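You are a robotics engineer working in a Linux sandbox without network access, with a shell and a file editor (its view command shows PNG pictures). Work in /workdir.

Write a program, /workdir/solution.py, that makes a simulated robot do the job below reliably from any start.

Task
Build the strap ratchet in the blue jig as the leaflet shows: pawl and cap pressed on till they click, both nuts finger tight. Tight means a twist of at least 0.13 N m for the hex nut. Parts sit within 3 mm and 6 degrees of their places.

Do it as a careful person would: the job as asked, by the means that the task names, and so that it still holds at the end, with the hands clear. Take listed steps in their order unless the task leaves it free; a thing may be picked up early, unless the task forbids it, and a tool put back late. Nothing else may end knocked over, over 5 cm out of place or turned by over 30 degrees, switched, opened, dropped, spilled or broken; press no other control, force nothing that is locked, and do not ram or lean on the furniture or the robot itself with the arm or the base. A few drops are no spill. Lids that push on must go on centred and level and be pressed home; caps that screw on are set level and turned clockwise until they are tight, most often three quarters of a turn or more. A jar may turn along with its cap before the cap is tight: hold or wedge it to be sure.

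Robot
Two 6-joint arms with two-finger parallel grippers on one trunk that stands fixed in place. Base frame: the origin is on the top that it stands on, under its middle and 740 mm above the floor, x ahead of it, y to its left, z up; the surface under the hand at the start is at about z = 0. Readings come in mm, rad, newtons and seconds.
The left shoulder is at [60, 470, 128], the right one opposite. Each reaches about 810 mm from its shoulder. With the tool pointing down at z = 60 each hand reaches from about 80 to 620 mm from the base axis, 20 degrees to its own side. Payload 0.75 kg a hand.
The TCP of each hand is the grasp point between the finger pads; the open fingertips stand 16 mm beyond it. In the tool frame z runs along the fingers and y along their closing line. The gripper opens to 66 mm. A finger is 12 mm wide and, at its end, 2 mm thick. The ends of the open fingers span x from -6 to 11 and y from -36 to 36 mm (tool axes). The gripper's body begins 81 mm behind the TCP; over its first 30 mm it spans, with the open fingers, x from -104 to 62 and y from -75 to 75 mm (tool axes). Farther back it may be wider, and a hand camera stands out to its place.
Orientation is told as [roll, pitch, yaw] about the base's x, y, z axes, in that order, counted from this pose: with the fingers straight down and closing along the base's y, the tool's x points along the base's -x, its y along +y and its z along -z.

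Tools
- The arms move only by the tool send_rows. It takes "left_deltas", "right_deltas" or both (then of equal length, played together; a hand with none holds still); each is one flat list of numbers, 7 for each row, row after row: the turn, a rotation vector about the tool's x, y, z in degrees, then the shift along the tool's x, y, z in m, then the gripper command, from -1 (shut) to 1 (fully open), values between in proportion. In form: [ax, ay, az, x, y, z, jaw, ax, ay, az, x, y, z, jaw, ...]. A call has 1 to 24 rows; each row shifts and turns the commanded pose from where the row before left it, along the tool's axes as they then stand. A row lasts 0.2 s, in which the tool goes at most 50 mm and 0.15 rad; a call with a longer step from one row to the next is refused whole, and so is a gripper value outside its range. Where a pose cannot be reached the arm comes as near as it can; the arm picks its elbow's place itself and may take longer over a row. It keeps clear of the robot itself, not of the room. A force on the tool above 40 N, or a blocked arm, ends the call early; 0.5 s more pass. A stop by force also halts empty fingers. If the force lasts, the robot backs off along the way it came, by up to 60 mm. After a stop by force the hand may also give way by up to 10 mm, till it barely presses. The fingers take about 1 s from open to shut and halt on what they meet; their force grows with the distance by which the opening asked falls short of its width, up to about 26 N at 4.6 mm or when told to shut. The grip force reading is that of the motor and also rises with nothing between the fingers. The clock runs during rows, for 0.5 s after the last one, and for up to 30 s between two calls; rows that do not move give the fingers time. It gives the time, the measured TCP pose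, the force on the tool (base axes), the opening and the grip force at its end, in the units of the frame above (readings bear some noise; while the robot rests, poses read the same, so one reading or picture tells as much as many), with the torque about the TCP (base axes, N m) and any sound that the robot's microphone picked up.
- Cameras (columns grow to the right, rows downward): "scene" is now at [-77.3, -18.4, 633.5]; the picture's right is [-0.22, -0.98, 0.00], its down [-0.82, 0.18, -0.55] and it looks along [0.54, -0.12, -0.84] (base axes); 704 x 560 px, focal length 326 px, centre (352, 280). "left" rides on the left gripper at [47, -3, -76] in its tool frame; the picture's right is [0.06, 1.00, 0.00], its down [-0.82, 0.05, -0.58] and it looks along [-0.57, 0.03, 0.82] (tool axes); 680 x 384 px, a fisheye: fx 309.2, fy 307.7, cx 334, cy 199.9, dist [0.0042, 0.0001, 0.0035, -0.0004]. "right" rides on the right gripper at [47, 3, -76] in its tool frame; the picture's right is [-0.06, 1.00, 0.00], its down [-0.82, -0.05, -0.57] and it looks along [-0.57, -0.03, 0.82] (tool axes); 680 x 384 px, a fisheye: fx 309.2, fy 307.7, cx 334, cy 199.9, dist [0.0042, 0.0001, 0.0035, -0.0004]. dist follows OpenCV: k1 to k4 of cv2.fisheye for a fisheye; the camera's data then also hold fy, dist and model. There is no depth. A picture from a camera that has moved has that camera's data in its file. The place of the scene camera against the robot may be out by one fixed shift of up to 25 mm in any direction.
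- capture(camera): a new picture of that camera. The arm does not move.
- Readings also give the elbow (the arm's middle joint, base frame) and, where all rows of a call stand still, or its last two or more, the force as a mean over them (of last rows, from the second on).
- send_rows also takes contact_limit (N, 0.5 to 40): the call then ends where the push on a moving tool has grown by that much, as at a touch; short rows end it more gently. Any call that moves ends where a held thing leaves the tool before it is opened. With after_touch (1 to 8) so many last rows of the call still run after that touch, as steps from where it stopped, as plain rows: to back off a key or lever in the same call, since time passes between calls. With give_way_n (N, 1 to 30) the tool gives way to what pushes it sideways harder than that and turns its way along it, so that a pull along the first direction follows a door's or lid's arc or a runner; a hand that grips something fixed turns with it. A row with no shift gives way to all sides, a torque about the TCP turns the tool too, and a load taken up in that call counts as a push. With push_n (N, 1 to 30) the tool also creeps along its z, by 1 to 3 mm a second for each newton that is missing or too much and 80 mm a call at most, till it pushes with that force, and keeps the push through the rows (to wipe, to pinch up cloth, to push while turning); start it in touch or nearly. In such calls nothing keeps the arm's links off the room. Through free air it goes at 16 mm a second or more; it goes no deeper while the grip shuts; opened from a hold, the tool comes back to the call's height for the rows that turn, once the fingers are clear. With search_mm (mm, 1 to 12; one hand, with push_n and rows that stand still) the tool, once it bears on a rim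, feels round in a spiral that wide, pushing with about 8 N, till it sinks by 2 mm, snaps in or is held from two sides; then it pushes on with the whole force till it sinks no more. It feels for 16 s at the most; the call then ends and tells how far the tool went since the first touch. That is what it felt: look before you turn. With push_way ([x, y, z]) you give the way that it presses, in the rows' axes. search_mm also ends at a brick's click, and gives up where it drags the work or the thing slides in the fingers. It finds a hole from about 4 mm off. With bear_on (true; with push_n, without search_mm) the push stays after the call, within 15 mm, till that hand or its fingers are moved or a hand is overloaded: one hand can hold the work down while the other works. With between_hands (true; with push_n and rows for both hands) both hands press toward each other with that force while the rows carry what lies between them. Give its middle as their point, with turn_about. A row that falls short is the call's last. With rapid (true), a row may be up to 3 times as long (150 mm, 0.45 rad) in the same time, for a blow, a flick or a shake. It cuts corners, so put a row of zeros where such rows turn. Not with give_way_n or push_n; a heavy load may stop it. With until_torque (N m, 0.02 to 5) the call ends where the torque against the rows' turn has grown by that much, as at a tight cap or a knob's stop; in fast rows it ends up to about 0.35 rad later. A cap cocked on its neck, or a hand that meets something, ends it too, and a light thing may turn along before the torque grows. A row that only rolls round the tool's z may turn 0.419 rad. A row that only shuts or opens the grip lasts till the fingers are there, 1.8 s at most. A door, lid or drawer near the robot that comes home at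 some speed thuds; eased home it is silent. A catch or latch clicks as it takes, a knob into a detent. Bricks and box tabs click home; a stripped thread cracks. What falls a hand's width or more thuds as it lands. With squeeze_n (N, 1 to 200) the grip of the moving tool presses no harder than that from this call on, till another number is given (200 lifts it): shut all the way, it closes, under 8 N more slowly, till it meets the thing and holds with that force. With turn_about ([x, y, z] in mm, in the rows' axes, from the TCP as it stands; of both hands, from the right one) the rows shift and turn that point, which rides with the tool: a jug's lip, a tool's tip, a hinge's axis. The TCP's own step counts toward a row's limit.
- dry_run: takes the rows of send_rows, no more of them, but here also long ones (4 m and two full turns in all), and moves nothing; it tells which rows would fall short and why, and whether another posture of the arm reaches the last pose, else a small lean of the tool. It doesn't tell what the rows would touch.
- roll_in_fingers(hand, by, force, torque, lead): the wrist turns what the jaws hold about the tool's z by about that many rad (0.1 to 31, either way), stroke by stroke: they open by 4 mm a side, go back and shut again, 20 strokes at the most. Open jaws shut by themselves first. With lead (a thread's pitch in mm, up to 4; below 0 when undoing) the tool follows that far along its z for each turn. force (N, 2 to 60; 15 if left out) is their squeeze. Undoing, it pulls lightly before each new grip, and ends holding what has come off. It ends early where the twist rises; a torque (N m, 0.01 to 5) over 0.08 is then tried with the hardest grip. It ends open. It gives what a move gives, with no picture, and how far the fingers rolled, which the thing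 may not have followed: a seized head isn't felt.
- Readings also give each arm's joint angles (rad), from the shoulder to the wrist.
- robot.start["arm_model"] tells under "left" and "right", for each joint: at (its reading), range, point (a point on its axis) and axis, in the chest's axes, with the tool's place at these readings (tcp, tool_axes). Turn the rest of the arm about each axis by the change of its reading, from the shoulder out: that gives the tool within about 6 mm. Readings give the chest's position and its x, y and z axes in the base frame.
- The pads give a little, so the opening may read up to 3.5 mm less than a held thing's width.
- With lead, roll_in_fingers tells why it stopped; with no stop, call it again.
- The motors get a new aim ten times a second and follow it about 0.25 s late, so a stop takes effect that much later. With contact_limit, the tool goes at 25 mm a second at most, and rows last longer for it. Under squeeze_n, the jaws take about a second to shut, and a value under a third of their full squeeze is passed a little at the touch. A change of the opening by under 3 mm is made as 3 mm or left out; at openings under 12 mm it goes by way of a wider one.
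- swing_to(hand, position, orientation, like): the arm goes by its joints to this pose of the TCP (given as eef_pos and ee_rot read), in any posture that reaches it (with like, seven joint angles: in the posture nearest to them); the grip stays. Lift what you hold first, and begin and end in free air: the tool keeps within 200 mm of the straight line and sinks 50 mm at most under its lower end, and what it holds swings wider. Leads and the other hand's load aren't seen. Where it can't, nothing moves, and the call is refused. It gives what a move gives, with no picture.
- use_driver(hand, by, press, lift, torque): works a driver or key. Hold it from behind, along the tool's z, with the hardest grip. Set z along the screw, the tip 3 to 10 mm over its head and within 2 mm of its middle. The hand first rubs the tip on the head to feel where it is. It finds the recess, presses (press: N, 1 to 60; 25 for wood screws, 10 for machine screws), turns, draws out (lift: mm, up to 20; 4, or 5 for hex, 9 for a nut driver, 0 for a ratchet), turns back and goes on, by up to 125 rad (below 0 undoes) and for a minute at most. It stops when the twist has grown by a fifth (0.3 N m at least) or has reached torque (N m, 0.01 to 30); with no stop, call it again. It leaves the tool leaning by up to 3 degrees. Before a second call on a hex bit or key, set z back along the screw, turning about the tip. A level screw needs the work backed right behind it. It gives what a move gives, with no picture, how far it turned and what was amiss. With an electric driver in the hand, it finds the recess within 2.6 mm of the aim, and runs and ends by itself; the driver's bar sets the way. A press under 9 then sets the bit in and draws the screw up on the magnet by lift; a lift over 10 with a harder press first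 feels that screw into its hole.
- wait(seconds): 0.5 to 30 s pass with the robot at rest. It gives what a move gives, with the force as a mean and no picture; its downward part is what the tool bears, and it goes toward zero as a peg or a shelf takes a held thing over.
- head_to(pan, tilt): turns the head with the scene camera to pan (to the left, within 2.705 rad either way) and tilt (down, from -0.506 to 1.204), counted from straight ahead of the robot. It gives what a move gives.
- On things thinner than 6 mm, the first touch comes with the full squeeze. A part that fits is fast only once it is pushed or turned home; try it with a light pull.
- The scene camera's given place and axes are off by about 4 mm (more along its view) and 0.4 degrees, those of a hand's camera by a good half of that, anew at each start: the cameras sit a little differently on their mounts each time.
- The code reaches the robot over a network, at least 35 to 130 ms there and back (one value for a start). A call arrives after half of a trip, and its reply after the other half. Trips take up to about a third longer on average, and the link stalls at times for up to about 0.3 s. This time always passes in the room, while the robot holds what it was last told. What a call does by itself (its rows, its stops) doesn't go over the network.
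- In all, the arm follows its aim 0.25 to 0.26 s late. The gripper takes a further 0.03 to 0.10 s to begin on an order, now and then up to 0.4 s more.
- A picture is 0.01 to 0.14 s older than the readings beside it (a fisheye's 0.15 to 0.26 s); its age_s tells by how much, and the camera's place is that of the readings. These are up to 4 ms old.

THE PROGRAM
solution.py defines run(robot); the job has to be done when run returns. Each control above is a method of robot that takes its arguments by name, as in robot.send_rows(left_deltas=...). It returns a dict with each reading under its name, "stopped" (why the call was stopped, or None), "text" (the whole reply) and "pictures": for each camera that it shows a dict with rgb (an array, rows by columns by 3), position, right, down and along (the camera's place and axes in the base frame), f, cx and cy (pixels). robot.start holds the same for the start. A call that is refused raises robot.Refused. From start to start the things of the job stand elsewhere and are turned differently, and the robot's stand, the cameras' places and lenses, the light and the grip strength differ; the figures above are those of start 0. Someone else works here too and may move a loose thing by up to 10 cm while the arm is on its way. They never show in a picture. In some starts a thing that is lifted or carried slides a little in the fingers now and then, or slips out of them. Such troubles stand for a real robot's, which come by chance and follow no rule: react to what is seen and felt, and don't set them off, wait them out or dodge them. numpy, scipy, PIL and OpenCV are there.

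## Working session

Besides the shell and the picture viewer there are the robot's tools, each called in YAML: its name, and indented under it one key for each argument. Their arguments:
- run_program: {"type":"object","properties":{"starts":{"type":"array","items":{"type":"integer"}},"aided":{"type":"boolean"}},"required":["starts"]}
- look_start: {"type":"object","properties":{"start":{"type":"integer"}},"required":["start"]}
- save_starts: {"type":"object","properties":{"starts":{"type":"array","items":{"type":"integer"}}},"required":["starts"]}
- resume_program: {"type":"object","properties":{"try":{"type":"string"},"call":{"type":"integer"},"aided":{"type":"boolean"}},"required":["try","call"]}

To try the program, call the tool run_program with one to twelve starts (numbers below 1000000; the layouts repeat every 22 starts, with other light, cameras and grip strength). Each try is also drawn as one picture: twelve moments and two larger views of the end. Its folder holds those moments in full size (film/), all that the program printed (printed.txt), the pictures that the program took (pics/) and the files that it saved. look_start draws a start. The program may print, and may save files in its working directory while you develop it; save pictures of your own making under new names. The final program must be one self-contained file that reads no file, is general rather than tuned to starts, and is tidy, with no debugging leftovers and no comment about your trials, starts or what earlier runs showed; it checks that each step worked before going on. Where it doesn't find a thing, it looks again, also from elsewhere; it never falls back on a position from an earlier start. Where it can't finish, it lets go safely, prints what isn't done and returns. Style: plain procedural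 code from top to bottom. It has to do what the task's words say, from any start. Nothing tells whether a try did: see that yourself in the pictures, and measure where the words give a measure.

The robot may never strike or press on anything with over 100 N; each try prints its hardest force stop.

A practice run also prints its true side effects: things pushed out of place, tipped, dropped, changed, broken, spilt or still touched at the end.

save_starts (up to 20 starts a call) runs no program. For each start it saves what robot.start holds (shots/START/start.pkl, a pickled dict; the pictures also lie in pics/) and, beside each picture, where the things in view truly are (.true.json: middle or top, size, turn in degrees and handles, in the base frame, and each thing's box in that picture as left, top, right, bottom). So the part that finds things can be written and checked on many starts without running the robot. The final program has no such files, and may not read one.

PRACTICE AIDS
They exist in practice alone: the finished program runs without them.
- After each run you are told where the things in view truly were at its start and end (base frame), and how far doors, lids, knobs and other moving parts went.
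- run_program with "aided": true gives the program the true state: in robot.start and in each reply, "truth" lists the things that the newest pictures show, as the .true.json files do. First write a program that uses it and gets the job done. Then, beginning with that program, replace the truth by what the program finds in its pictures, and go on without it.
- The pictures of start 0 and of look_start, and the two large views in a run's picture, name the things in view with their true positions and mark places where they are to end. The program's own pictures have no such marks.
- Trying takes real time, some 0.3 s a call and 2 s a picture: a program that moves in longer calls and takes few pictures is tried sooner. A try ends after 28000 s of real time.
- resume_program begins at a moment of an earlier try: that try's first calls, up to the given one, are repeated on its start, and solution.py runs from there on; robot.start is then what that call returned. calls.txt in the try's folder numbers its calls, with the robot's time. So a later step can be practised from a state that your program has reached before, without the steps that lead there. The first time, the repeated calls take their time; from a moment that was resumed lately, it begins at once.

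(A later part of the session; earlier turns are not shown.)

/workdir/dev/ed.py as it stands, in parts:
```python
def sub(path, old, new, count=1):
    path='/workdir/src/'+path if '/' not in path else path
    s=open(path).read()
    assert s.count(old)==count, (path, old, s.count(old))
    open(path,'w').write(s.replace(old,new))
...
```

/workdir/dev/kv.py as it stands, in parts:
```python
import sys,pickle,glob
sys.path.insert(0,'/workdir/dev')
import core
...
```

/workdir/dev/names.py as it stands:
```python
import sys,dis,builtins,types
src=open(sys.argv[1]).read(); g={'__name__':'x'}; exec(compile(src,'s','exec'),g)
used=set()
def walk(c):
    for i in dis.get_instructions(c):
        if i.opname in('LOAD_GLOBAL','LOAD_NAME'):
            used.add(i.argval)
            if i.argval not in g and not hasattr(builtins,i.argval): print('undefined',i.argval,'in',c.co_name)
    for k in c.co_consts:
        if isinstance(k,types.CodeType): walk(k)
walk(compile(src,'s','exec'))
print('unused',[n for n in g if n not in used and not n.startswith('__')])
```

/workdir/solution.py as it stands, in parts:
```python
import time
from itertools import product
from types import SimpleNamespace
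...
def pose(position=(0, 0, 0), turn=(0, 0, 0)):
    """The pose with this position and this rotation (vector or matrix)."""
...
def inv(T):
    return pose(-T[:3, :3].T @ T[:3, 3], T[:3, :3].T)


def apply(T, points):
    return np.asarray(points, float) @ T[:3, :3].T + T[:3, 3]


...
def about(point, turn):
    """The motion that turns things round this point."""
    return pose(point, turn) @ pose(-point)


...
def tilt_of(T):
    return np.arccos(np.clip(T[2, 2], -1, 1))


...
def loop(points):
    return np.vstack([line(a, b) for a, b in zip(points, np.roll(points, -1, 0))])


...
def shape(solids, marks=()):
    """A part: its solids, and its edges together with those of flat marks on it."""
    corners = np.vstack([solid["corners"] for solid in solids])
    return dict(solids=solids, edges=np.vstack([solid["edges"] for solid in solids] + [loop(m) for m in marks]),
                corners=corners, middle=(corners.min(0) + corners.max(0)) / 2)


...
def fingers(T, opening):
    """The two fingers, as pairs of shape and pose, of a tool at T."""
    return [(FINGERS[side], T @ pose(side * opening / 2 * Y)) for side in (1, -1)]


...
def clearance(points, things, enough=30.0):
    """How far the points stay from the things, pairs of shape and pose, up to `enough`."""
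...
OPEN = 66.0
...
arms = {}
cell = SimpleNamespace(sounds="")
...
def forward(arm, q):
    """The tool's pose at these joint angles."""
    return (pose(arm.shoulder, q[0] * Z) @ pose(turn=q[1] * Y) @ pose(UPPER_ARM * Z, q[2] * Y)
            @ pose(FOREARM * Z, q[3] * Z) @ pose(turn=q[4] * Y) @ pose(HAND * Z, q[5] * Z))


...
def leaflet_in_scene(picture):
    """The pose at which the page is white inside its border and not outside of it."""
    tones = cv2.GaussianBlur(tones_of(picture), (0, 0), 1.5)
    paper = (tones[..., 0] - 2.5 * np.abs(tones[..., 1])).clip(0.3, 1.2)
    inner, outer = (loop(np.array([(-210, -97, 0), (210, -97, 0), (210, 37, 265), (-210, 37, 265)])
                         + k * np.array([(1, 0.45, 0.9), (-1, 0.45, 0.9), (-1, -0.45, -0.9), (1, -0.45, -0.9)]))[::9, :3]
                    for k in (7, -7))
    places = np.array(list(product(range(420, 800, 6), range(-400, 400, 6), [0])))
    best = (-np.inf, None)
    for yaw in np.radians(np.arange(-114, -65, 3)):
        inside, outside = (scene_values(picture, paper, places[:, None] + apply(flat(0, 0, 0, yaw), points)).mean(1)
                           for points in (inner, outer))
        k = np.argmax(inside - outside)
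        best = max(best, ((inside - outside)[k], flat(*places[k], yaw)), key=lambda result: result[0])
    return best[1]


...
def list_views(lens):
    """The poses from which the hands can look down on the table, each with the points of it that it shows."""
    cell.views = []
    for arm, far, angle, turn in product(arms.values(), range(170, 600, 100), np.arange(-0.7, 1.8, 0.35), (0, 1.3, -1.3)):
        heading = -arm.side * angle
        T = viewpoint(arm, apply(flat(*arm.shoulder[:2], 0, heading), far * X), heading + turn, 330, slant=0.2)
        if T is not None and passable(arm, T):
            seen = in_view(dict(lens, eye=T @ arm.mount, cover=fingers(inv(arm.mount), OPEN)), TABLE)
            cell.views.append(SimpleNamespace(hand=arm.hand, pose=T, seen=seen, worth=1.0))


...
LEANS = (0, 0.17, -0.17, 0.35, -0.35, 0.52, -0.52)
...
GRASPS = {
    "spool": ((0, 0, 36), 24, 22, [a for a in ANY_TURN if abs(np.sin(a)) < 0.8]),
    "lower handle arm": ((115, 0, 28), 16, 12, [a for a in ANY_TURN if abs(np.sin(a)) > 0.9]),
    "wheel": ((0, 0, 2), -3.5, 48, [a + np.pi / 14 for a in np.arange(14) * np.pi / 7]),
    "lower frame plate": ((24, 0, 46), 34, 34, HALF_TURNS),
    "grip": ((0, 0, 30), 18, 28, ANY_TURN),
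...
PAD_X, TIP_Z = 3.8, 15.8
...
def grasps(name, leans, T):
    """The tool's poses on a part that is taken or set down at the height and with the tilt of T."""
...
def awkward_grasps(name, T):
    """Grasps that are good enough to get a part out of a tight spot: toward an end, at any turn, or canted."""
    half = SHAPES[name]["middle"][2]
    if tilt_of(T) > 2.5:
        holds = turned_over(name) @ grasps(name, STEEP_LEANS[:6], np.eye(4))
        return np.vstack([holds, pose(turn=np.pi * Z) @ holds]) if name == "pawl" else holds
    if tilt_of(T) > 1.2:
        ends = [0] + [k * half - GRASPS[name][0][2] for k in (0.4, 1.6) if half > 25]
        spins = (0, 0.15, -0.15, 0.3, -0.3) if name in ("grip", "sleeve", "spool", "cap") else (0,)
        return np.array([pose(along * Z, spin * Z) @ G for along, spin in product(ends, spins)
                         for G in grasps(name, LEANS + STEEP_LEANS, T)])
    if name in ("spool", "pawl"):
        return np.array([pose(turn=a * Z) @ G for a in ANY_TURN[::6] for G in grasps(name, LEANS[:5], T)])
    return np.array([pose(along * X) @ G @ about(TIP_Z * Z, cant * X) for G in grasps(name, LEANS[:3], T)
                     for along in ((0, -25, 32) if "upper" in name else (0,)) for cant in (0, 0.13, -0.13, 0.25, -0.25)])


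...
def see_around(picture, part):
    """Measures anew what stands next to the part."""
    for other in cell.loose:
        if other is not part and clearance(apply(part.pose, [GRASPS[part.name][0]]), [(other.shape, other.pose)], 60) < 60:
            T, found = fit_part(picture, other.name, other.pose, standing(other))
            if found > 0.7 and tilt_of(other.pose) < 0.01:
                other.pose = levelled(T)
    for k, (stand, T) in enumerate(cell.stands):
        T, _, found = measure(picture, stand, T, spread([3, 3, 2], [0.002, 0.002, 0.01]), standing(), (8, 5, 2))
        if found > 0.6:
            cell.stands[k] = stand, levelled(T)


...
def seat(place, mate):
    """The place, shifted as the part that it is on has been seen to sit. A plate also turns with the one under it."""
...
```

```bash
cd /workdir; cat src/h_steps.py src/i_run.py src/z_dev.py; cat trials/t16.py
```

```text
# ---------------------------------------------------------------- the assembly

# The leaflet's steps: the part, the earlier step whose part it goes on (None: the jig), its place on that, the turns
# that are as good, and how far above its place it first meets its seat.
STEPS = (
    ("spool", None, flat(0, 0, 14, 0), HALF_TURNS, 9.5),
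    ("lower handle arm", 0, flat(0, 0, 24, 0), (0,), 88),
    ("wheel", 0, flat(0, 0, 28, 0), HALF_TURNS, 84),
    ("lower frame plate", 0, flat(0, 0, 32, np.pi), (0,), 80),
    ("grip", 1, flat(115, 0, 28, 0), ANY_TURN, 89),
    ("sleeve", 3, flat(-100, 0, 36, 0), ANY_TURN, 72),
    ("upper frame plate", 3, flat(0, 0, 90, np.pi), (0,), 22),
    ("wheel", 0, flat(0, 0, 94, 0), HALF_TURNS, 18),
    ("upper handle arm", 1, flat(0, 0, 98, 0), (0,), 19),
    ("cap", 0, flat(0, 0, 103.5, 0), ANY_TURN, 8.5),
    ("pawl", 6, flat(-55, 4, 94, 0.025), (0,), 10),
    ("nut", 1, flat(115, 0, 102, 0), ANY_TURN, 15),
    ("nut", 3, flat(-100, 0, 94, 0), ANY_TURN, 14),
)
# How far above its place a part may rest before it is pressed or screwed home.
PROUD = {"spool": 3.5, "grip": 4, "sleeve": 4, "cap": 4, "pawl": 4.5, "nut": 13.3}
TIP = 0.1
THREAD_PITCH, THREAD_START = 1.75, 13.0


def find_missing():
    """Looks for the parts that are still needed and whose places are not known."""
    names = [step[0] for step in STEPS[len(cell.built):]]
    for part in cell.loose:
        names.remove(part.name)
    if names:
        seek(names, cell.spot)


def seat(place, mate):
    """The place, shifted as the part that it is on has been seen to sit. A plate also turns with the one under it."""
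    if mate is None:
        return place
    name, _, planned, _, _ = STEPS[mate]
    off = cell.built[mate][1] @ inv(planned)
    if name == "spool":
        return moved(place, off[:3, 3] * [1, 1, 0])
    return levelled(off) @ place


def see_jig(picture, key, others=()):
    """The jig's pose in this picture: as it shows, and made level about the point `key` in the jig's axes. The jig is
    screwed down, so where it is mostly hidden it is taken to be where it was measured."""
    T, _, found = measure(picture, cell.assembly, cell.jig, restate(spread(1.5, 0.005), pose(key)), others, (6, 4, 2))
    T = T if found > 0.45 else cell.jig
    J = moved(levelled(T), apply(T, key) - apply(levelled(T), key))
    say("  jig found %.2f" % found, six(inv(cell.jig) @ J) * DEG); keep("jig", picture, T=T, shape=cell.assembly)  #D
    return T, J


def see_seat(arm, place, mate, entry):
    """Measures the held part and its seat in a new picture. Returns where the part belongs."""
    picture = look(arm)
    if not see_held(arm, picture):
        raise Trouble(f"the {arm.held.name} does not show in the fingers")
    held = [(arm.held.shape, held_pose(arm))]
    jig = see_jig(picture, apply(place, entry * Z), held)[1]
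    if mate is not None:
        part, T = cell.built[mate]
        others = held + [(JIG, jig)] + [(other, jig @ U) for other, U in cell.built if U is not T]
        doubt = spread([0.6, 0.6, 0.3], [0.002, 0.002, 0.008])
        fit, _, found = measure(picture, part, jig @ T, doubt, others, (4, 2))
        say("  mate found %.2f" % found, six(inv(jig @ T) @ fit) * DEG)  #D
        if found > 0.5:
            cell.built[mate] = part, flat(*(inv(jig) @ fit)[:2, 3], T[2, 3], yaw_of(inv(jig) @ fit))
    return jig @ seat(place, mate)


def line_up(arm, target, up):
    """Brings the held part to `up` above its target, and right over it."""
    off = six(inv(moved(target, up * Z)) @ held_pose(arm))
    if size(off[:2]) > 4.5 or size(off[3:5]) > 0.025 or not -1.5 < off[2] < 16:
        come_to(arm, moved(target, (up + 8) * Z) @ inv(arm.grasp))
        status(arm, target, "   again")  #D
    for count in range(6):
        off = six(inv(target) @ held_pose(arm))
        if off[2] < up + 1.2 and size(off[:2]) < 0.55 + 0.1 * count and abs(off[5]) < 0.015:
            break
        lead(arm, target, max(up, off[2] - 6))


def enter(arm, target, entry, feel=False):
    """Lowers the held part past the rim of its seat, feeling round where it bears on it or, with feel, all the way.
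    Returns whether it is in."""
    name = arm.held.name
    inside = THREAD_START if name == "nut" else entry - (9 if "upper" in name else 3)
    for _ in range(8):
        if above(arm, target) < inside or lag(arm) > 2.5:
            break
        if feel and above(arm, target) < entry:
            wiggle(arm, 2.0)
        lead(arm, target, above(arm, target) - 2.5)
    for radius in (2.0, 3.2, 0):
        if above(arm, target) < max(entry - 1.2, inside) and sink(arm, target, inside, 2, 2):
            return True
        if radius:
            shift(arm, min(lag(arm) - 3, 1) * Z, rest=0)
            wiggle(arm, radius)
            status(arm, target, "   wiggle")  #D
    return False


def tip_in(arm, target, entry):
    """Sets the spool's flange into its close socket: aslant, near side first. Returns whether it is in."""
    inward = unit((arm.shoulder - cell.jig[:3, 3]) * [1, 1, 0])
    aslant = about(target[:3, 3], TIP * np.cross(Z, inward)) @ target
    line_up(arm, moved(aslant, -1.5 * inward), entry + 3)
    for _ in range(4):
        if above(arm, target) > entry + 0.7 and lag(arm) < 1.5:
            lead(arm, moved(aslant, -1.5 * inward), max(above(arm, target) - 2, entry - 0.3))
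    lead(arm, moved(aslant, 0.6 * inward), entry)
    if not enter(arm, moved(aslant, 0.6 * inward), entry):
        return False
    ends = [joints(arm, T) for T in (goal(arm), about(held_pose(arm)[:3, 3], -TIP * np.cross(Z, inward)) @ goal(arm))]
    return send(arm, [forward(arm, q) for q in np.linspace(*ends, 5)])


def work_free(arm, target):
    """Takes the load off a part that has caught on its way down, turns it right, centres it and moves it round a
    little. Returns whether it has farther to go."""
    back = about(held_pose(arm)[:3, 3], yaw_of(inv(held_pose(arm)) @ target) * Z)
    move(arm, moved(back @ goal(arm), lag(arm) * Z))
    if above(arm, target) < PROUD.get(arm.held.name, 2):
        return False
    for _ in range(2):
        lead(arm, target, above(arm, target) + 1)
    shift(arm, (lag(arm) - 3) * Z)
    wiggle(arm, 2.5)
    return True


def underside(arm):
    """The corners of the held part's underside, the highest last."""
    corners = arm.held.shape["corners"]
    corners = apply(held_pose(arm), corners[corners[:, 2] < 0.1])
    return corners[corners[:, 2].argsort()]


def all_in(arm, target, entry):
    """Whether no end of the held part has stayed behind on the rim of its seat."""
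    return underside(arm)[-1, 2] - target[2, 3] < entry - 5 and tilt_of(held_pose(arm)) < 0.08


def level_off(arm):
    """Raises the low end of a plate that has tipped on its seat. Lifted aslant it would bind and take the rest along."""
    back = about(underside(arm)[-1], turn_of(levelled(held_pose(arm)) @ inv(held_pose(arm))))
    follow(arm, straight(tool(arm), back @ tool(arm), 4))
    see_held(arm, look(arm))


def put(arm, place, mate, entry):
    """Lowers the held part onto its seat. Where it catches, it is measured, lifted and tried again a little aside.
    Returns where the part belongs."""
    name, overhang = arm.held.name, GRASPS[arm.held.name][0][0]
    inward = unit((arm.shoulder - cell.jig[:3, 3]) * [1, 1, 0])
    T = moved(cell.jig @ seat(place, mate), (entry + 13) * Z)
    T = about(T[:3, 3], TIP * np.cross(Z, inward) * (name == "spool")) @ T
    hover(arm, T)
    if not holds_well(arm) or name == "nut" and tilt_of(arm.grasp) < np.pi - 0.09:
        raise Trouble(f"the {name} has slid in the fingers")
    come_to(arm, T @ inv(arm.grasp))
    target = see_seat(arm, place, mate, entry)
    for attempt in range(6):
        aside = moved(target, 1.0 * (attempt > 1) * np.array([np.cos(2.2 * attempt), np.sin(2.2 * attempt), 0]))
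        if name == "spool":
            entered = tip_in(arm, aside, entry)
        elif attempt and all_in(arm, target, entry):
            entered = work_free(arm, target)
        else:
            line_up(arm, aside, entry + 3)
            entered = enter(arm, aside, entry, attempt > 0)
            if entered and overhang:
                entered = holds_well(arm, 0.06) and ("lower" in name or all_in(arm, target, entry))
        if entered and name != "nut" and sink(arm, target, 12, 25):
            sink(arm, target, 2.2 if name in ("cap", "pawl") else 0.3, 4, 3.5 + attempt)
        target = see_seat(arm, place, mate, max(above(arm, target), 0))
        status(arm, target, "put %d" % attempt)  #D
        off = inv(target) @ held_pose(arm)
        down = apply(off, overhang * X)[2] < PROUD.get(name, 2) + 0.35 * attempt and size(off[:2, 3]) < 4
        if down and tilt_of(off) < 0.12 and (abs(yaw_of(off)) < 0.06 or name != "pawl"):
            return target
        if overhang and tilt_of(off) > 0.08:
            level_off(arm)
        if strain(arm, target @ inv(arm.grasp)) == np.inf:
            break
    raise Trouble(f"the {name} does not go onto its seat")


def see_built(picture, name, place, entry):
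    """The pose in the jig's axes in which the picture shows the part on its seat, home or not; or None."""
    part = SHAPES[name]
    jig = see_jig(picture, place[:3, 3], [(part, cell.jig @ place)])[0]
    turns = np.arange(-13, 13) * 0.12 if name in ("spool", "pawl") else (0, 0.12, -0.12, 0.35, -0.35)
    guesses = [jig @ place @ pose(z * Z, a * Z) for z in np.arange(0, entry + 2, 3.0) for a in turns]
    guesses = [jig @ place] + [T for _, T in search(picture, part, guesses, 8, [(cell.assembly, jig)])[:3]]
    doubt = spread([1.2, 1.2, 2], [0.01, 0.01, 0.08])
    fits = [measure(picture, part, T, doubt, [(cell.assembly, jig)], (6, 4, 2)) for T in guesses]
    T, _, found = max(fits, key=lambda fit: fit[2] + 0.05 * (fit is fits[0]))
    say("built", name, np.array([fit[2] for fit in fits]), six(inv(jig @ place) @ T) * DEG); keep("built " + name, picture, T=T, name=name)  #D
    say("   paint", paint_shows(picture, name, T, [(cell.assembly, jig)]))  #D
    if "upper" in name or "lower" in name:
        shows = found > 0.78
    else:
        shows = found > 0.75 or found > 0.56 and paint_shows(picture, name, T, [(cell.assembly, jig)])
    return levelled(inv(jig) @ T) if shows else None


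def straighten_spool():
    """Turns the spool by its top till its slot lies along the jig. It creeps round as parts are pushed over it."""
    part, place = cell.built[0]
    top, place = dict(part, edges=part["edges"][part["edges"][:, 2] > 90]), flat(*place[:3, 3], 0)
    holds = np.array([grasp_pose((0, 0, 94), 91, turn, lean) for turn, lean in product(GRASPS["spool"][3], LEANS)])
    ways = [(cost + tool(arm)[1, 3] * arm.side / 2000, arm, G) for arm in arms.values()
            for cost, G in zip(effort(arm, [cell.jig @ place], holds, 35)[0], holds)]
    _, arm, G = min(ways, key=lambda way: way[0])
    for _ in range(4):
        picture = look_from(arm, raised(arm, cell.jig @ place @ G, 160))
        jig = see_jig(picture, 112 * Z)[1]
        others = [(JIG, jig)] + [(other, jig @ U) for other, U in cell.built[1:]]
        doubt = spread(1, [0.003, 0.003, 0.1])
        fits = [measure(picture, top, jig @ place @ pose(turn=a * Z), doubt, others) for a in (0, 0.08, -0.08)]
        T, _, found = measure(picture, top, max(fits, key=lambda fit: fit[2])[0], doubt, others)
        turn = yaw_of(inv(jig) @ T)
        say("spool turn %.1f found %.2f" % (57.3 * turn, found), six(inv(jig @ place) @ T) * DEG, [t["yaw"] for t in robot.truth or () if "slotted" in t["name"]]); keep("spool", picture, T=T, name="spool")  #D
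        if found < 0.5 or abs(turn) < 0.025:
            return
        T, arm.jaw = flat(*T[:2, 3], (jig @ place)[2, 3], yaw_of(T)), 34
        come_to(arm, moved(T @ G, 4 * Z))
        if home_in(arm, T @ G, np.array([PAD_X, 0, 10])) < 3:
            set_jaw(arm, 0)
            move(arm, about(T[:3, 3], -turn * Z) @ goal(arm))
            say("  turned", arm.opening, six(inv(T @ G) @ tool(arm)) * DEG)  #D
            set_jaw(arm, 34)
        rise(arm, 35)


def press_home(arm, post, top):
    """Presses on the point `top` with the shut fingertips, harder and harder, till it clicks."""
    point = np.array([PAD_X, 0, TIP_Z])
    T, arm.jaw = moved(post, top - apply(post, point)), 0
    set_jaw(arm, 0, rest=0)
    come_to(arm, moved(T, 6 * Z))
    home_in(arm, moved(T, 1.5 * Z), point)
    for force in (12, 19, 26, 30):
        if "snap" not in cell.sounds:
            down = [float(value) for value in -goal(arm)[2, :3]]
            take_in(robot.send_rows(**rows_for(arm, arm.aim, [arm.aim] * 7), push_n=force, push_way=down))
            arm.unsure = True
            say("  push", force, apply(tool(arm), point) - top, arm.force, cell.sounds)  #D
    rise(arm, 70)


def roll(arm, by, down=0.0, step=0.3, axis=0.0, **options):
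    """Turns the tool clockwise, as seen from above, and lowers it meanwhile. Returns whether it got there."""
    start, shares = goal(arm), np.linspace(0, 1, int(abs(by) / step) + 2)[1:]
    return send(arm, [moved(start, -down * k * Z) @ about(axis * X, by * k * Z) for k in shares], **options)


def see_nut(arm, nut, seat_height):
    """The pose of the nut on its stud, turned as nearly like the tool as its six sides allow. Far down the thread it
    hardly shows against the steel under it, but it cannot have come off."""
    picture, yaw = look(arm), yaw_of(tool(arm) @ pose(turn=DOWN))
    doubt = spread([1, 1, 1.5], [0.02, 0.02, 0.15])
    fits = [measure(picture, SHAPES["nut"], flat(*nut[:3, 3] + z * Z, yaw + a), doubt, [(cell.assembly, cell.jig)],
                    (7, 5, 3, 2)) for z in (0, 2) for a in (0, 0.35, -0.35)]
    T, _, found = max(fits, key=lambda fit: fit[2])
    say("   nut %.2f" % found, T[:3, 3] - nut[:3, 3], "to tool", apply(inv(tool(arm)) @ T, 6 * Z), "yaw %.0f" % (57.3 * wrap(yaw_of(T) - yaw, np.pi / 3))); keep("nut", picture, T=T, name="nut")  #D
    if found < 0.45 and nut[2, 3] > seat_height + 8:
        raise Trouble("the nut is not on its stud")
    T = T if found > 0.45 else nut
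    cell.threaded = inv(cell.jig) @ T if T[2, 3] < seat_height + 8 else None
    return flat(*T[:3, 3], yaw + wrap(yaw_of(T) - yaw, np.pi / 3))


def grip_nut(arm, nut, pad):
    """Shuts the open fingers on the nut's flats, with the nut's axis `pad` beside the tool's."""
    T, point = nut @ grasp_pose((0, 0, 7), 5, 0, 0, pad), np.array([pad, 0, TIP_Z])
    off = six(inv(T) @ tool(arm))
    if size(off[:2]) > 6 or size(off[3:5]) > 0.04 or not -6 < off[2] < 3:
        come_to(arm, moved(T, 3 * Z))
    elif abs(off[5]) > 0.05:
        roll(arm, -off[5], rest=1)
    home_in(arm, moved(T, 0.5 * Z), point)
    set_jaw(arm, 0, rest=0)
    if abs(arm.opening - 18) > 2.5:
        raise Trouble("the fingers missed the nut")


def twist(arm):
    return cell.reply[arm.hand + "_wrist_torque"][2]


def stroke(arm, nut, seat_height):
    """Turns the gripped nut as far as the wrist goes, opens the fingers and turns them back. Returns the nut's new
    pose, and whether it has run freely."""
    by, before = 2.6 - joints(arm, arm.aim)[5], joints(arm, arm.told)[5]
    end = max(nut[2, 3] - by * THREAD_PITCH / (2 * np.pi), seat_height)
    free = roll(arm, by, np.clip(apply(tool(arm), TIP_Z * Z)[2] - end - 5.5, 0, 2), until_torque=0.15)
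    turned = joints(arm, arm.told)[5] - before
    nut = moved(levelled(nut), -turned * THREAD_PITCH / (2 * np.pi) * Z) @ pose(turn=-turned * Z)
    say("  stroke", free, "q5 %.2f" % joints(arm, arm.told)[5], "w", arm.opening, "tq", twist(arm), "height %.1f" % (nut[2, 3] - seat_height), "tips %.1f" % (apply(tool(arm), TIP_Z * Z) - nut[:3, 3])[2], "lag %.1f" % lag(arm))  #D
    arm.held, arm.jaw = None, 32
    shift(arm, max(lag(arm) + 5, 0) * Z, rest=3)
    roll(arm, -np.pi / 3 * np.floor((joints(arm, arm.aim)[5] + (2.7 if free else 0.5)) / (np.pi / 3)), step=0.41)
    return see_nut(arm, nut, seat_height), free


def tighten(arm, nut):
    """Turns the seated nut in small steps till the twist has grown well over what is asked, and opens the fingers.
    Returns whether it did grow so."""
    roll(arm, 0.1)
    friction, twists = twist(arm), [0]
    grip_nut(arm, nut, PAD_X)
    while len(twists) < 22 and min(twists[-2:]) < 0.26:
        roll(arm, 0.025 if twists[-1] > 0.08 else 0.06, axis=PAD_X)
        twists.append(twist(arm) - friction)
    say("  tighten friction", friction, np.array(twists), "w", arm.opening)  #D
    set_jaw(arm, 32)
    return min(twists[-2:]) >= 0.26


def screw_on(arm, nut, seat_height):
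    """Runs the nut down its stud, stroke by stroke, and tightens it. Returns its pose."""
    if arm.held:
        shift(arm, (lag(arm) - 2) * Z)
    else:
        arm.jaw, nut = 32, see_nut(arm, nut, seat_height)
        grip_nut(arm, nut, 0)
    for _ in range(16):
        nut, free = stroke(arm, nut, seat_height)
        if not free and nut[2, 3] < seat_height + 4:
            if tighten(arm, nut):
                rise(arm, 45)
                return nut
            nut = see_nut(arm, nut, seat_height)
        grip_nut(arm, nut, 0)
    raise Trouble("the nut does not get tight")


def check_built(arm, picture, name, place, turns, entry):
    """The pose, in the jig's axes, of the part where it is seen to sit on its seat; else None."""
    T = see_built(picture, name, place, entry)
    if T is None:
        picture = look_at(apply(cell.jig @ place, SHAPES[name]["middle"]), 190, arm) or picture
        T = see_built(picture, name, place, entry)
    if T is None:
        return cell.threaded
    off = inv(place) @ T
    square = len(turns) > 2 or abs(wrap(yaw_of(off), 2 * np.pi / len(turns))) < 0.065
    if off[2, 3] < PROUD.get(name, 2) + 0.5 and (square or "snap" in cell.sounds):
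        return T
    say("MISPLACED", name)  #D
    cell.loose.append(SimpleNamespace(name=name, shape=SHAPES[name], pose=cell.jig @ T))
    return None


def do_step(name, mate, place, turns, entry):
    """Works at a step of the leaflet till the part is seen to sit in its place, and is fast where it has to be.
    Returns its turn there."""
    post, troubled, cell.threaded, cell.tried = None, False, None, []
    for _ in range(14):
        try:
            for each in arms.values() if troubled else ():
                if post is not None and (each.held or size((cell.spot - post[:3, 3])[:2]) > 80):
                    post = None
                back_off(each)
            troubled = False
            if post is None:
                if name == "cap":
                    straighten_spool()
                seated = cell.jig @ seat(place, mate)
                arm, chosen = fetch(name, [seated @ pose(turn=a * Z) for a in turns], entry + 22)
                post, cell.sounds = chosen @ inv(arm.grasp), ""
                checkpoint("held%d" % len(cell.built))  #D
                target = put(arm, place @ inv(seated) @ chosen, mate, entry)
                post, cell.spot = target @ inv(arm.grasp), tool(arm)[:3, 3]
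                if name == "nut":
                    return yaw_of(inv(cell.jig) @ screw_on(arm, held_pose(arm), target[2, 3]))
                let_go(arm)
                set_jaw(arm, OPEN, rest=0)
                picture = look(arm)
            else:
                top = apply(cell.jig @ place, SHAPES[name]["corners"])[:, 2].max()
                picture = look_from(arm, raised(arm, post, max(post[2, 3] + 45, top + 35)))
            T = check_built(arm, picture, name, seat(place, mate), turns, entry)
            if T is None:
                post = None
            elif name == "nut":
                return yaw_of(inv(cell.jig) @ screw_on(arm, cell.jig @ T, (cell.jig @ place)[2, 3]))
            elif name in ("cap", "pawl") and "snap" not in cell.sounds:
                press_home(arm, post, apply(cell.jig @ T, 13 * Z))
            else:
                return yaw_of(T)
        except Trouble as trouble:
            say("TROUBLE", trouble)  #D
            troubled = True
    raise Trouble(f"the {name} does not get into its place")


def survey():
    """Learns the arms' offsets and finds everything on the table."""
    for arm in arms.values():
        park(arm)
    overview()
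    pictures = []
    for arm in arms.values():
        use(arm)
        pictures += calibrate(arm)
    cell.furniture[-1] = LEAFLET, moved(cell.furniture[-1][1], (cell.jig - cell.jig_guess)[:3, 3] * [1, 1, 0])
    for picture in pictures:
        arm = arms[picture["hand"]]
        picture.update(eye=forward(arm, picture["joints"] + arm.offsets) @ arm.mount, cover=fingers(inv(arm.mount), OPEN))
    list_views(pictures[0])
    seek([step[0] for step in STEPS], pictures=pictures)


def run(machine):
    global robot
    robot = machine
    set_up(robot.start)
    try:
        survey()
        checkpoint("survey")  #D
        for name, mate, place, turns, entry in STEPS:
            turn = do_step(name, mate, place, turns, entry)
            cell.built.append((SHAPES[name], flat(*seat(place, mate)[:3, 3], turn)))
            cell.assembly = joined([(JIG, np.eye(4))] + cell.built)
            checkpoint("built%d" % len(cell.built))  #D
        print("The ratchet is built.")
    except Exception as trouble:
        import traceback; print(traceback.format_exc())  #D
        print(f"Stopped: {trouble}. Not done: " + ", ".join(step[0] for step in STEPS[len(cell.built):]) + ".")
    for arm, action in product(arms.values(), (back_off, lay_down, park)):
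        try:
            action(arm)
        except (Trouble, robot.Refused) as trouble:
            print(f"The {arm.hand} hand may not be clear: {trouble}.")


# ================================================================ DEV ONLY
import pickle as _pk, os as _os, time as _time
np.set_printoptions(precision=2, suppress=True, linewidth=200)
DEG = np.array([1, 1, 1, 57.3, 57.3, 57.3])


class _Log:
    f = None
    def append(s, x):
        s.f = s.f or open("log.pkl", "wb")
        _pk.dump(x, s.f); s.f.flush()


LOG = _Log()


class Logged:
    def __init__(s, r):
        s.r = r; s.start = r.start; s.Refused = r.Refused; s.n = 0; s.truth = r.start.get("truth"); s.clock = r.start["clock"]
        LOG.append(("start", {}, r.start))

    def __getattr__(s, name):
        def call(**k):
            reply = getattr(s.r, name)(**k)
            s.n += 1
            LOG.append((name, k, {a: b for a, b in reply.items() if a != "pictures"}))
            if reply.get("truth"): s.truth = reply["truth"]
            s.clock = reply.get("clock", s.clock)
            if name != "dry_run" and (reply.get("stopped") or any("reach" in key for key in reply)):
                print("   !!", s.n, name, reply.get("stopped"), [(key, reply[key]) for key in reply if "reach" in key])
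            for key in reply:
                if "sound" in key or "hear" in key: print("   SOUND", s.n, key, reply[key])
            return reply
        return call


def say(*a):
    print("[%d %.0fs]" % (robot.n, robot.clock), *a)


def status(arm, target, tag):
    say(tag, six(inv(target) @ held_pose(arm)) * DEG, "pull", (goal(arm)[:3, 3] - tool(arm)[:3, 3]).round(1))


def checkpoint(name):
    _pk.dump(dict(arms=arms, cell=cell, n=robot.n), open("ck_%s.pkl" % name, "wb"))
    say("checkpoint", name)


def restore(path):
    d = _pk.load(open(path, "rb")); arms.update(d["arms"]); cell.__dict__.update(d["cell"].__dict__); robot.n = d["n"]


def keep(tag, picture, **k):
    LOG.append(("keep", tag, dict({a: b for a, b in picture.items() if a not in ("tones", "slopes", "cover", "above")}, n=robot.n,
                                  arms=_pk.loads(_pk.dumps(arms)), **k)))


final_run = run


def run(real):
    global robot
    import sys
    robot = Logged(real); out = sys.stdout; sys.stdout = open("log.txt", "w", buffering=1); t0 = _time.time()
    try:
        trial()
    except Exception:
        import traceback; print(traceback.format_exc())
    say("end", "wall %.0f cpu %.0f rss %d" % (_time.time() - t0, _time.process_time(), __import__("resource").getrusage(0).ru_maxrss // 1000))
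    sys.stdout = out; print(open("log.txt").read()[-130:])


def trial():
    final_run(robot)
```

```bash
cd /workdir; cat > mkfinal.sh <<'E'
#!/bin/bash
# final build: no dev lines, no z_dev
cd /workdir/src; cat [a-y]_*.py | grep -v '  #D$' > /workdir/solution.py; python3 -c "import ast;ast.parse(open('/workdir/solution.py').read())"
E
chmod +x mkfinal.sh; ./mkfinal.sh; wc solution.py; awk 'length>120 {print FILENAME": "FNR": "length": "$0}' solution.py; python3 dev/names.py solution.py; grep -n 'say(\|keep(\|status(\|checkpoint\|DEG\|truth\|open(' solution.py
```

```text
  2122  13919 101168 solution.py
solution.py: 867: 121:                          + k * np.array([(1, 0.45, 0.9), (-1, 0.45, 0.9), (-1, -0.45, -0.9), (1, -0.45, -0.9)]))[::9, :3]
solution.py: 1201: 122:     for arm, far, angle, turn in product(arms.values(), range(170, 600, 100), np.arange(-0.7, 1.8, 0.35), (0, 1.3, -1.3)):
solution.py: 1363: 121:                      for along in ((0, -25, 32) if "upper" in name else (0,)) for cant in (0, 0.13, -0.13, 0.25, -0.25)])
solution.py: 1384: 124:     return OPEN if 0.1 < tilt_of(part.pose) < 1.2 and part.shape["middle"][2] > 25 else min(GRASPS[part.name][2] + 12, OPEN)
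solution.py: 1515: 123:         if other is not part and clearance(apply(part.pose, [GRASPS[part.name][0]]), [(other.shape, other.pose)], 60) < 60:
solution.py: 1845: 121:     """Raises the low end of a plate that has tipped on its seat. Lifted aslant it would bind and take the rest along."""
solution.py: 2100: 122:         picture.update(eye=forward(arm, picture["joints"] + arm.offsets) @ arm.mount, cover=fingers(inv(arm.mount), OPEN))
unused ['run']
```

```bash
cd /workdir; cp -r src src_062; cat > dev/tidy1.py <<'E'
import sys; sys.path.insert(0,'/workdir/dev')
from ed import *
sub('a_geom', 'import time\n', '''"""Builds the strap ratchet in the blue jig.

The hands' cameras first look at the jig to learn the arms' offsets, and then find the parts by fitting their edges.
Each part is taken, measured in the fingers, lined up with its seat, lowered, and looked at again after it is let go.
Cap and pawl are pressed till they click, and the nuts are turned till the twist is well over what is asked.
"""

import time
''')
sub('d_look', '''    inner, outer = (loop(np.array([(-210, -97, 0), (210, -97, 0), (210, 37, 265), (-210, 37, 265)])
                         + k * np.array([(1, 0.45, 0.9), (-1, 0.45, 0.9), (-1, -0.45, -0.9), (1, -0.45, -0.9)]))[::9, :3]
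                    for k in (7, -7))
''', '''    page = np.array([(-210, -97, 0), (210, -97, 0), (210, 37, 265), (-210, 37, 265)])
    inward = np.array([(1, 0.45, 0.9), (-1, 0.45, 0.9), (-1, -0.45, -0.9), (1, -0.45, -0.9)])
    inner, outer = (loop(page + k * inward)[::9, :3] for k in (7, -7))
''')
sub('e_find', '''    cell.views = []
    for arm, far, angle, turn in product(arms.values(), range(170, 600, 100), np.arange(-0.7, 1.8, 0.35), (0, 1.3, -1.3)):
''', '''    cell.views, angles = [], np.arange(-0.7, 1.8, 0.35)
    for arm, far, angle, turn in product(arms.values(), range(170, 600, 100), angles, (0, 1.3, -1.3)):
''')
sub('f_plan', '''    return np.array([pose(along * X) @ G @ about(TIP_Z * Z, cant * X) for G in grasps(name, LEANS[:3], T)
                     for along in ((0, -25, 32) if "upper" in name else (0,)) for cant in (0, 0.13, -0.13, 0.25, -0.25)])
''', '''    ends, cants = (0, -25, 32) if "upper" in name else (0,), (0, 0.13, -0.13, 0.25, -0.25)
    return np.array([pose(along * X) @ G @ about(TIP_Z * Z, cant * X) for G in grasps(name, LEANS[:3], T)
                     for along, cant in product(ends, cants)])
''')
sub('f_plan', '''    return OPEN if 0.1 < tilt_of(part.pose) < 1.2 and part.shape["middle"][2] > 25 else min(GRASPS[part.name][2] + 12, OPEN)
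''', '''    if 0.1 < tilt_of(part.pose) < 1.2 and part.shape["middle"][2] > 25:
        return OPEN
    return min(GRASPS[part.name][2] + 12, OPEN)
''')
sub('g_hand', '''    for other in cell.loose:
        if other is not part and clearance(apply(part.pose, [GRASPS[part.name][0]]), [(other.shape, other.pose)], 60) < 60:
''', '''    point = apply(part.pose, [GRASPS[part.name][0]])
    for other in cell.loose:
        if other is not part and clearance(point, [(other.shape, other.pose)], 60) < 60:
''')
sub('h_steps', '''Raises the low end of a plate that has tipped on its seat. Lifted aslant it would bind and take the rest along.''',
 '''Raises the low end of a plate that has tipped on its seat. Lifted aslant, it would take the rest along.''')
sub('i_run' if 'def survey' in open('/workdir/src/i_run.py').read() else 'h_steps', '''        picture.update(eye=forward(arm, picture["joints"] + arm.offsets) @ arm.mount, cover=fingers(inv(arm.mount), OPEN))
''', '''        picture["eye"] = forward(arm, picture["joints"] + arm.offsets) @ arm.mount
        picture["cover"] = fingers(inv(arm.mount), OPEN)
''')
E
cat dev/ed.py | head -30; python3 dev/tidy1.py; ./mkfinal.sh; awk 'length>120' solution.py; python3 dev/names.py solution.py
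```

```text
def sub(path, old, new, count=1):
    path='/workdir/src/'+path if '/' not in path else path
    s=open(path).read()
    assert s.count(old)==count, (path, old, s.count(old))
    open(path,'w').write(s.replace(old,new))
def fn(path, name, new):
    """replace top-level function"""
    import re
    path='/workdir/src/'+path
    s=open(path).read()
    m=re.search(r'^def %s\(.*?(?=^\S|\Z)'%name, s, re.S|re.M) if False else None
    i=s.index('def %s('%name); j=i+4
    m=re.search(r'\n\n+(?=\S)', s[j:])
    end=j+m.start()+1 if m else len(s)
    open(path,'w').write(s[:i]+new.strip('\n')+'\n'+s[end:] if new.strip() else s[:i]+s[end:].lstrip('\n'))
                         + k * np.array([(1, 0.45, 0.9), (-1, 0.45, 0.9), (-1, -0.45, -0.9), (1, -0.45, -0.9)]))[::9, :3]
    for arm, far, angle, turn in product(arms.values(), range(170, 600, 100), np.arange(-0.7, 1.8, 0.35), (0, 1.3, -1.3)):
                     for along in ((0, -25, 32) if "upper" in name else (0,)) for cant in (0, 0.13, -0.13, 0.25, -0.25)])
    return OPEN if 0.1 < tilt_of(part.pose) < 1.2 and part.shape["middle"][2] > 25 else min(GRASPS[part.name][2] + 12, OPEN)
        if other is not part and clearance(apply(part.pose, [GRASPS[part.name][0]]), [(other.shape, other.pose)], 60) < 60:
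    """Raises the low end of a plate that has tipped on its seat. Lifted aslant it would bind and take the rest along."""
        picture.update(eye=forward(arm, picture["joints"] + arm.offsets) @ arm.mount, cover=fingers(inv(arm.mount), OPEN))
unused ['run']Traceback (most recent call last):
  File "/workdir/dev/tidy1.py", line 3, in <module>
    sub('a_geom', 'import time\n', '''"""Builds the strap ratchet in the blue jig.
    ~~~^^^^^^^^^^^^^^^^^^^^^^^^^^^^^^^^^^^^^^^^^^^^^^^^^^^^^^^^^^^^^^^^^^^^^^^^^^^
    
    
    ...<5 lines>...
    import time
    ^^^^^^^^^^^
    ''')
    ^^^^
  File "/workdir/dev/ed.py", line 3, in sub
    s=open(path).read()
      ~~~~^^^^^^
FileNotFoundError: [Errno 2] No such file or directory: '/workdir/src/a_geom'
```

```bash
cd /workdir; sed -i -E "s/sub\('([a-z]_[a-z]+)',/sub('\1.py',/; s/sub\('i_run' if (.*) else 'h_steps',/sub('i_run.py' if \1 else 'h_steps.py',/" dev/tidy1.py; python3 dev/tidy1.py; ./mkfinal.sh; awk 'length>120' solution.py; python3 dev/names.py solution.py; diff -r src_062 src | grep -c '^[<>]'
```

```text
unused ['run']
32
```

```bash
cd /workdir; cp solution.py final_063.py; cp -r src src_063; head -30 solution.py
```

```text
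"""Builds the strap ratchet in the blue jig.

The hands' cameras first look at the jig to learn the arms' offsets, and then find the parts by fitting their edges.
Each part is taken, measured in the fingers, lined up with its seat, lowered, and looked at again after it is let go.
Cap and pawl are pressed till they click, and the nuts are turned till the twist is well over what is asked.
"""

import time
from itertools import product
from types import SimpleNamespace

import cv2
import numpy as np
from scipy.optimize import least_squares
from scipy.spatial import ConvexHull
from scipy.spatial.transform import Rotation

# Lengths are in mm and angles in rad. A pose is a 4 x 4 matrix.

X, Y, Z = np.eye(3)
ANY_TURN = np.arange(24) * np.pi / 12
HALF_TURNS = (0, np.pi)


# ---------------------------------------------------------------- poses

def pose(position=(0, 0, 0), turn=(0, 0, 0)):
    """The pose with this position and this rotation (vector or matrix)."""
    T = np.eye(4)
    turn = np.asarray(turn, float)
```

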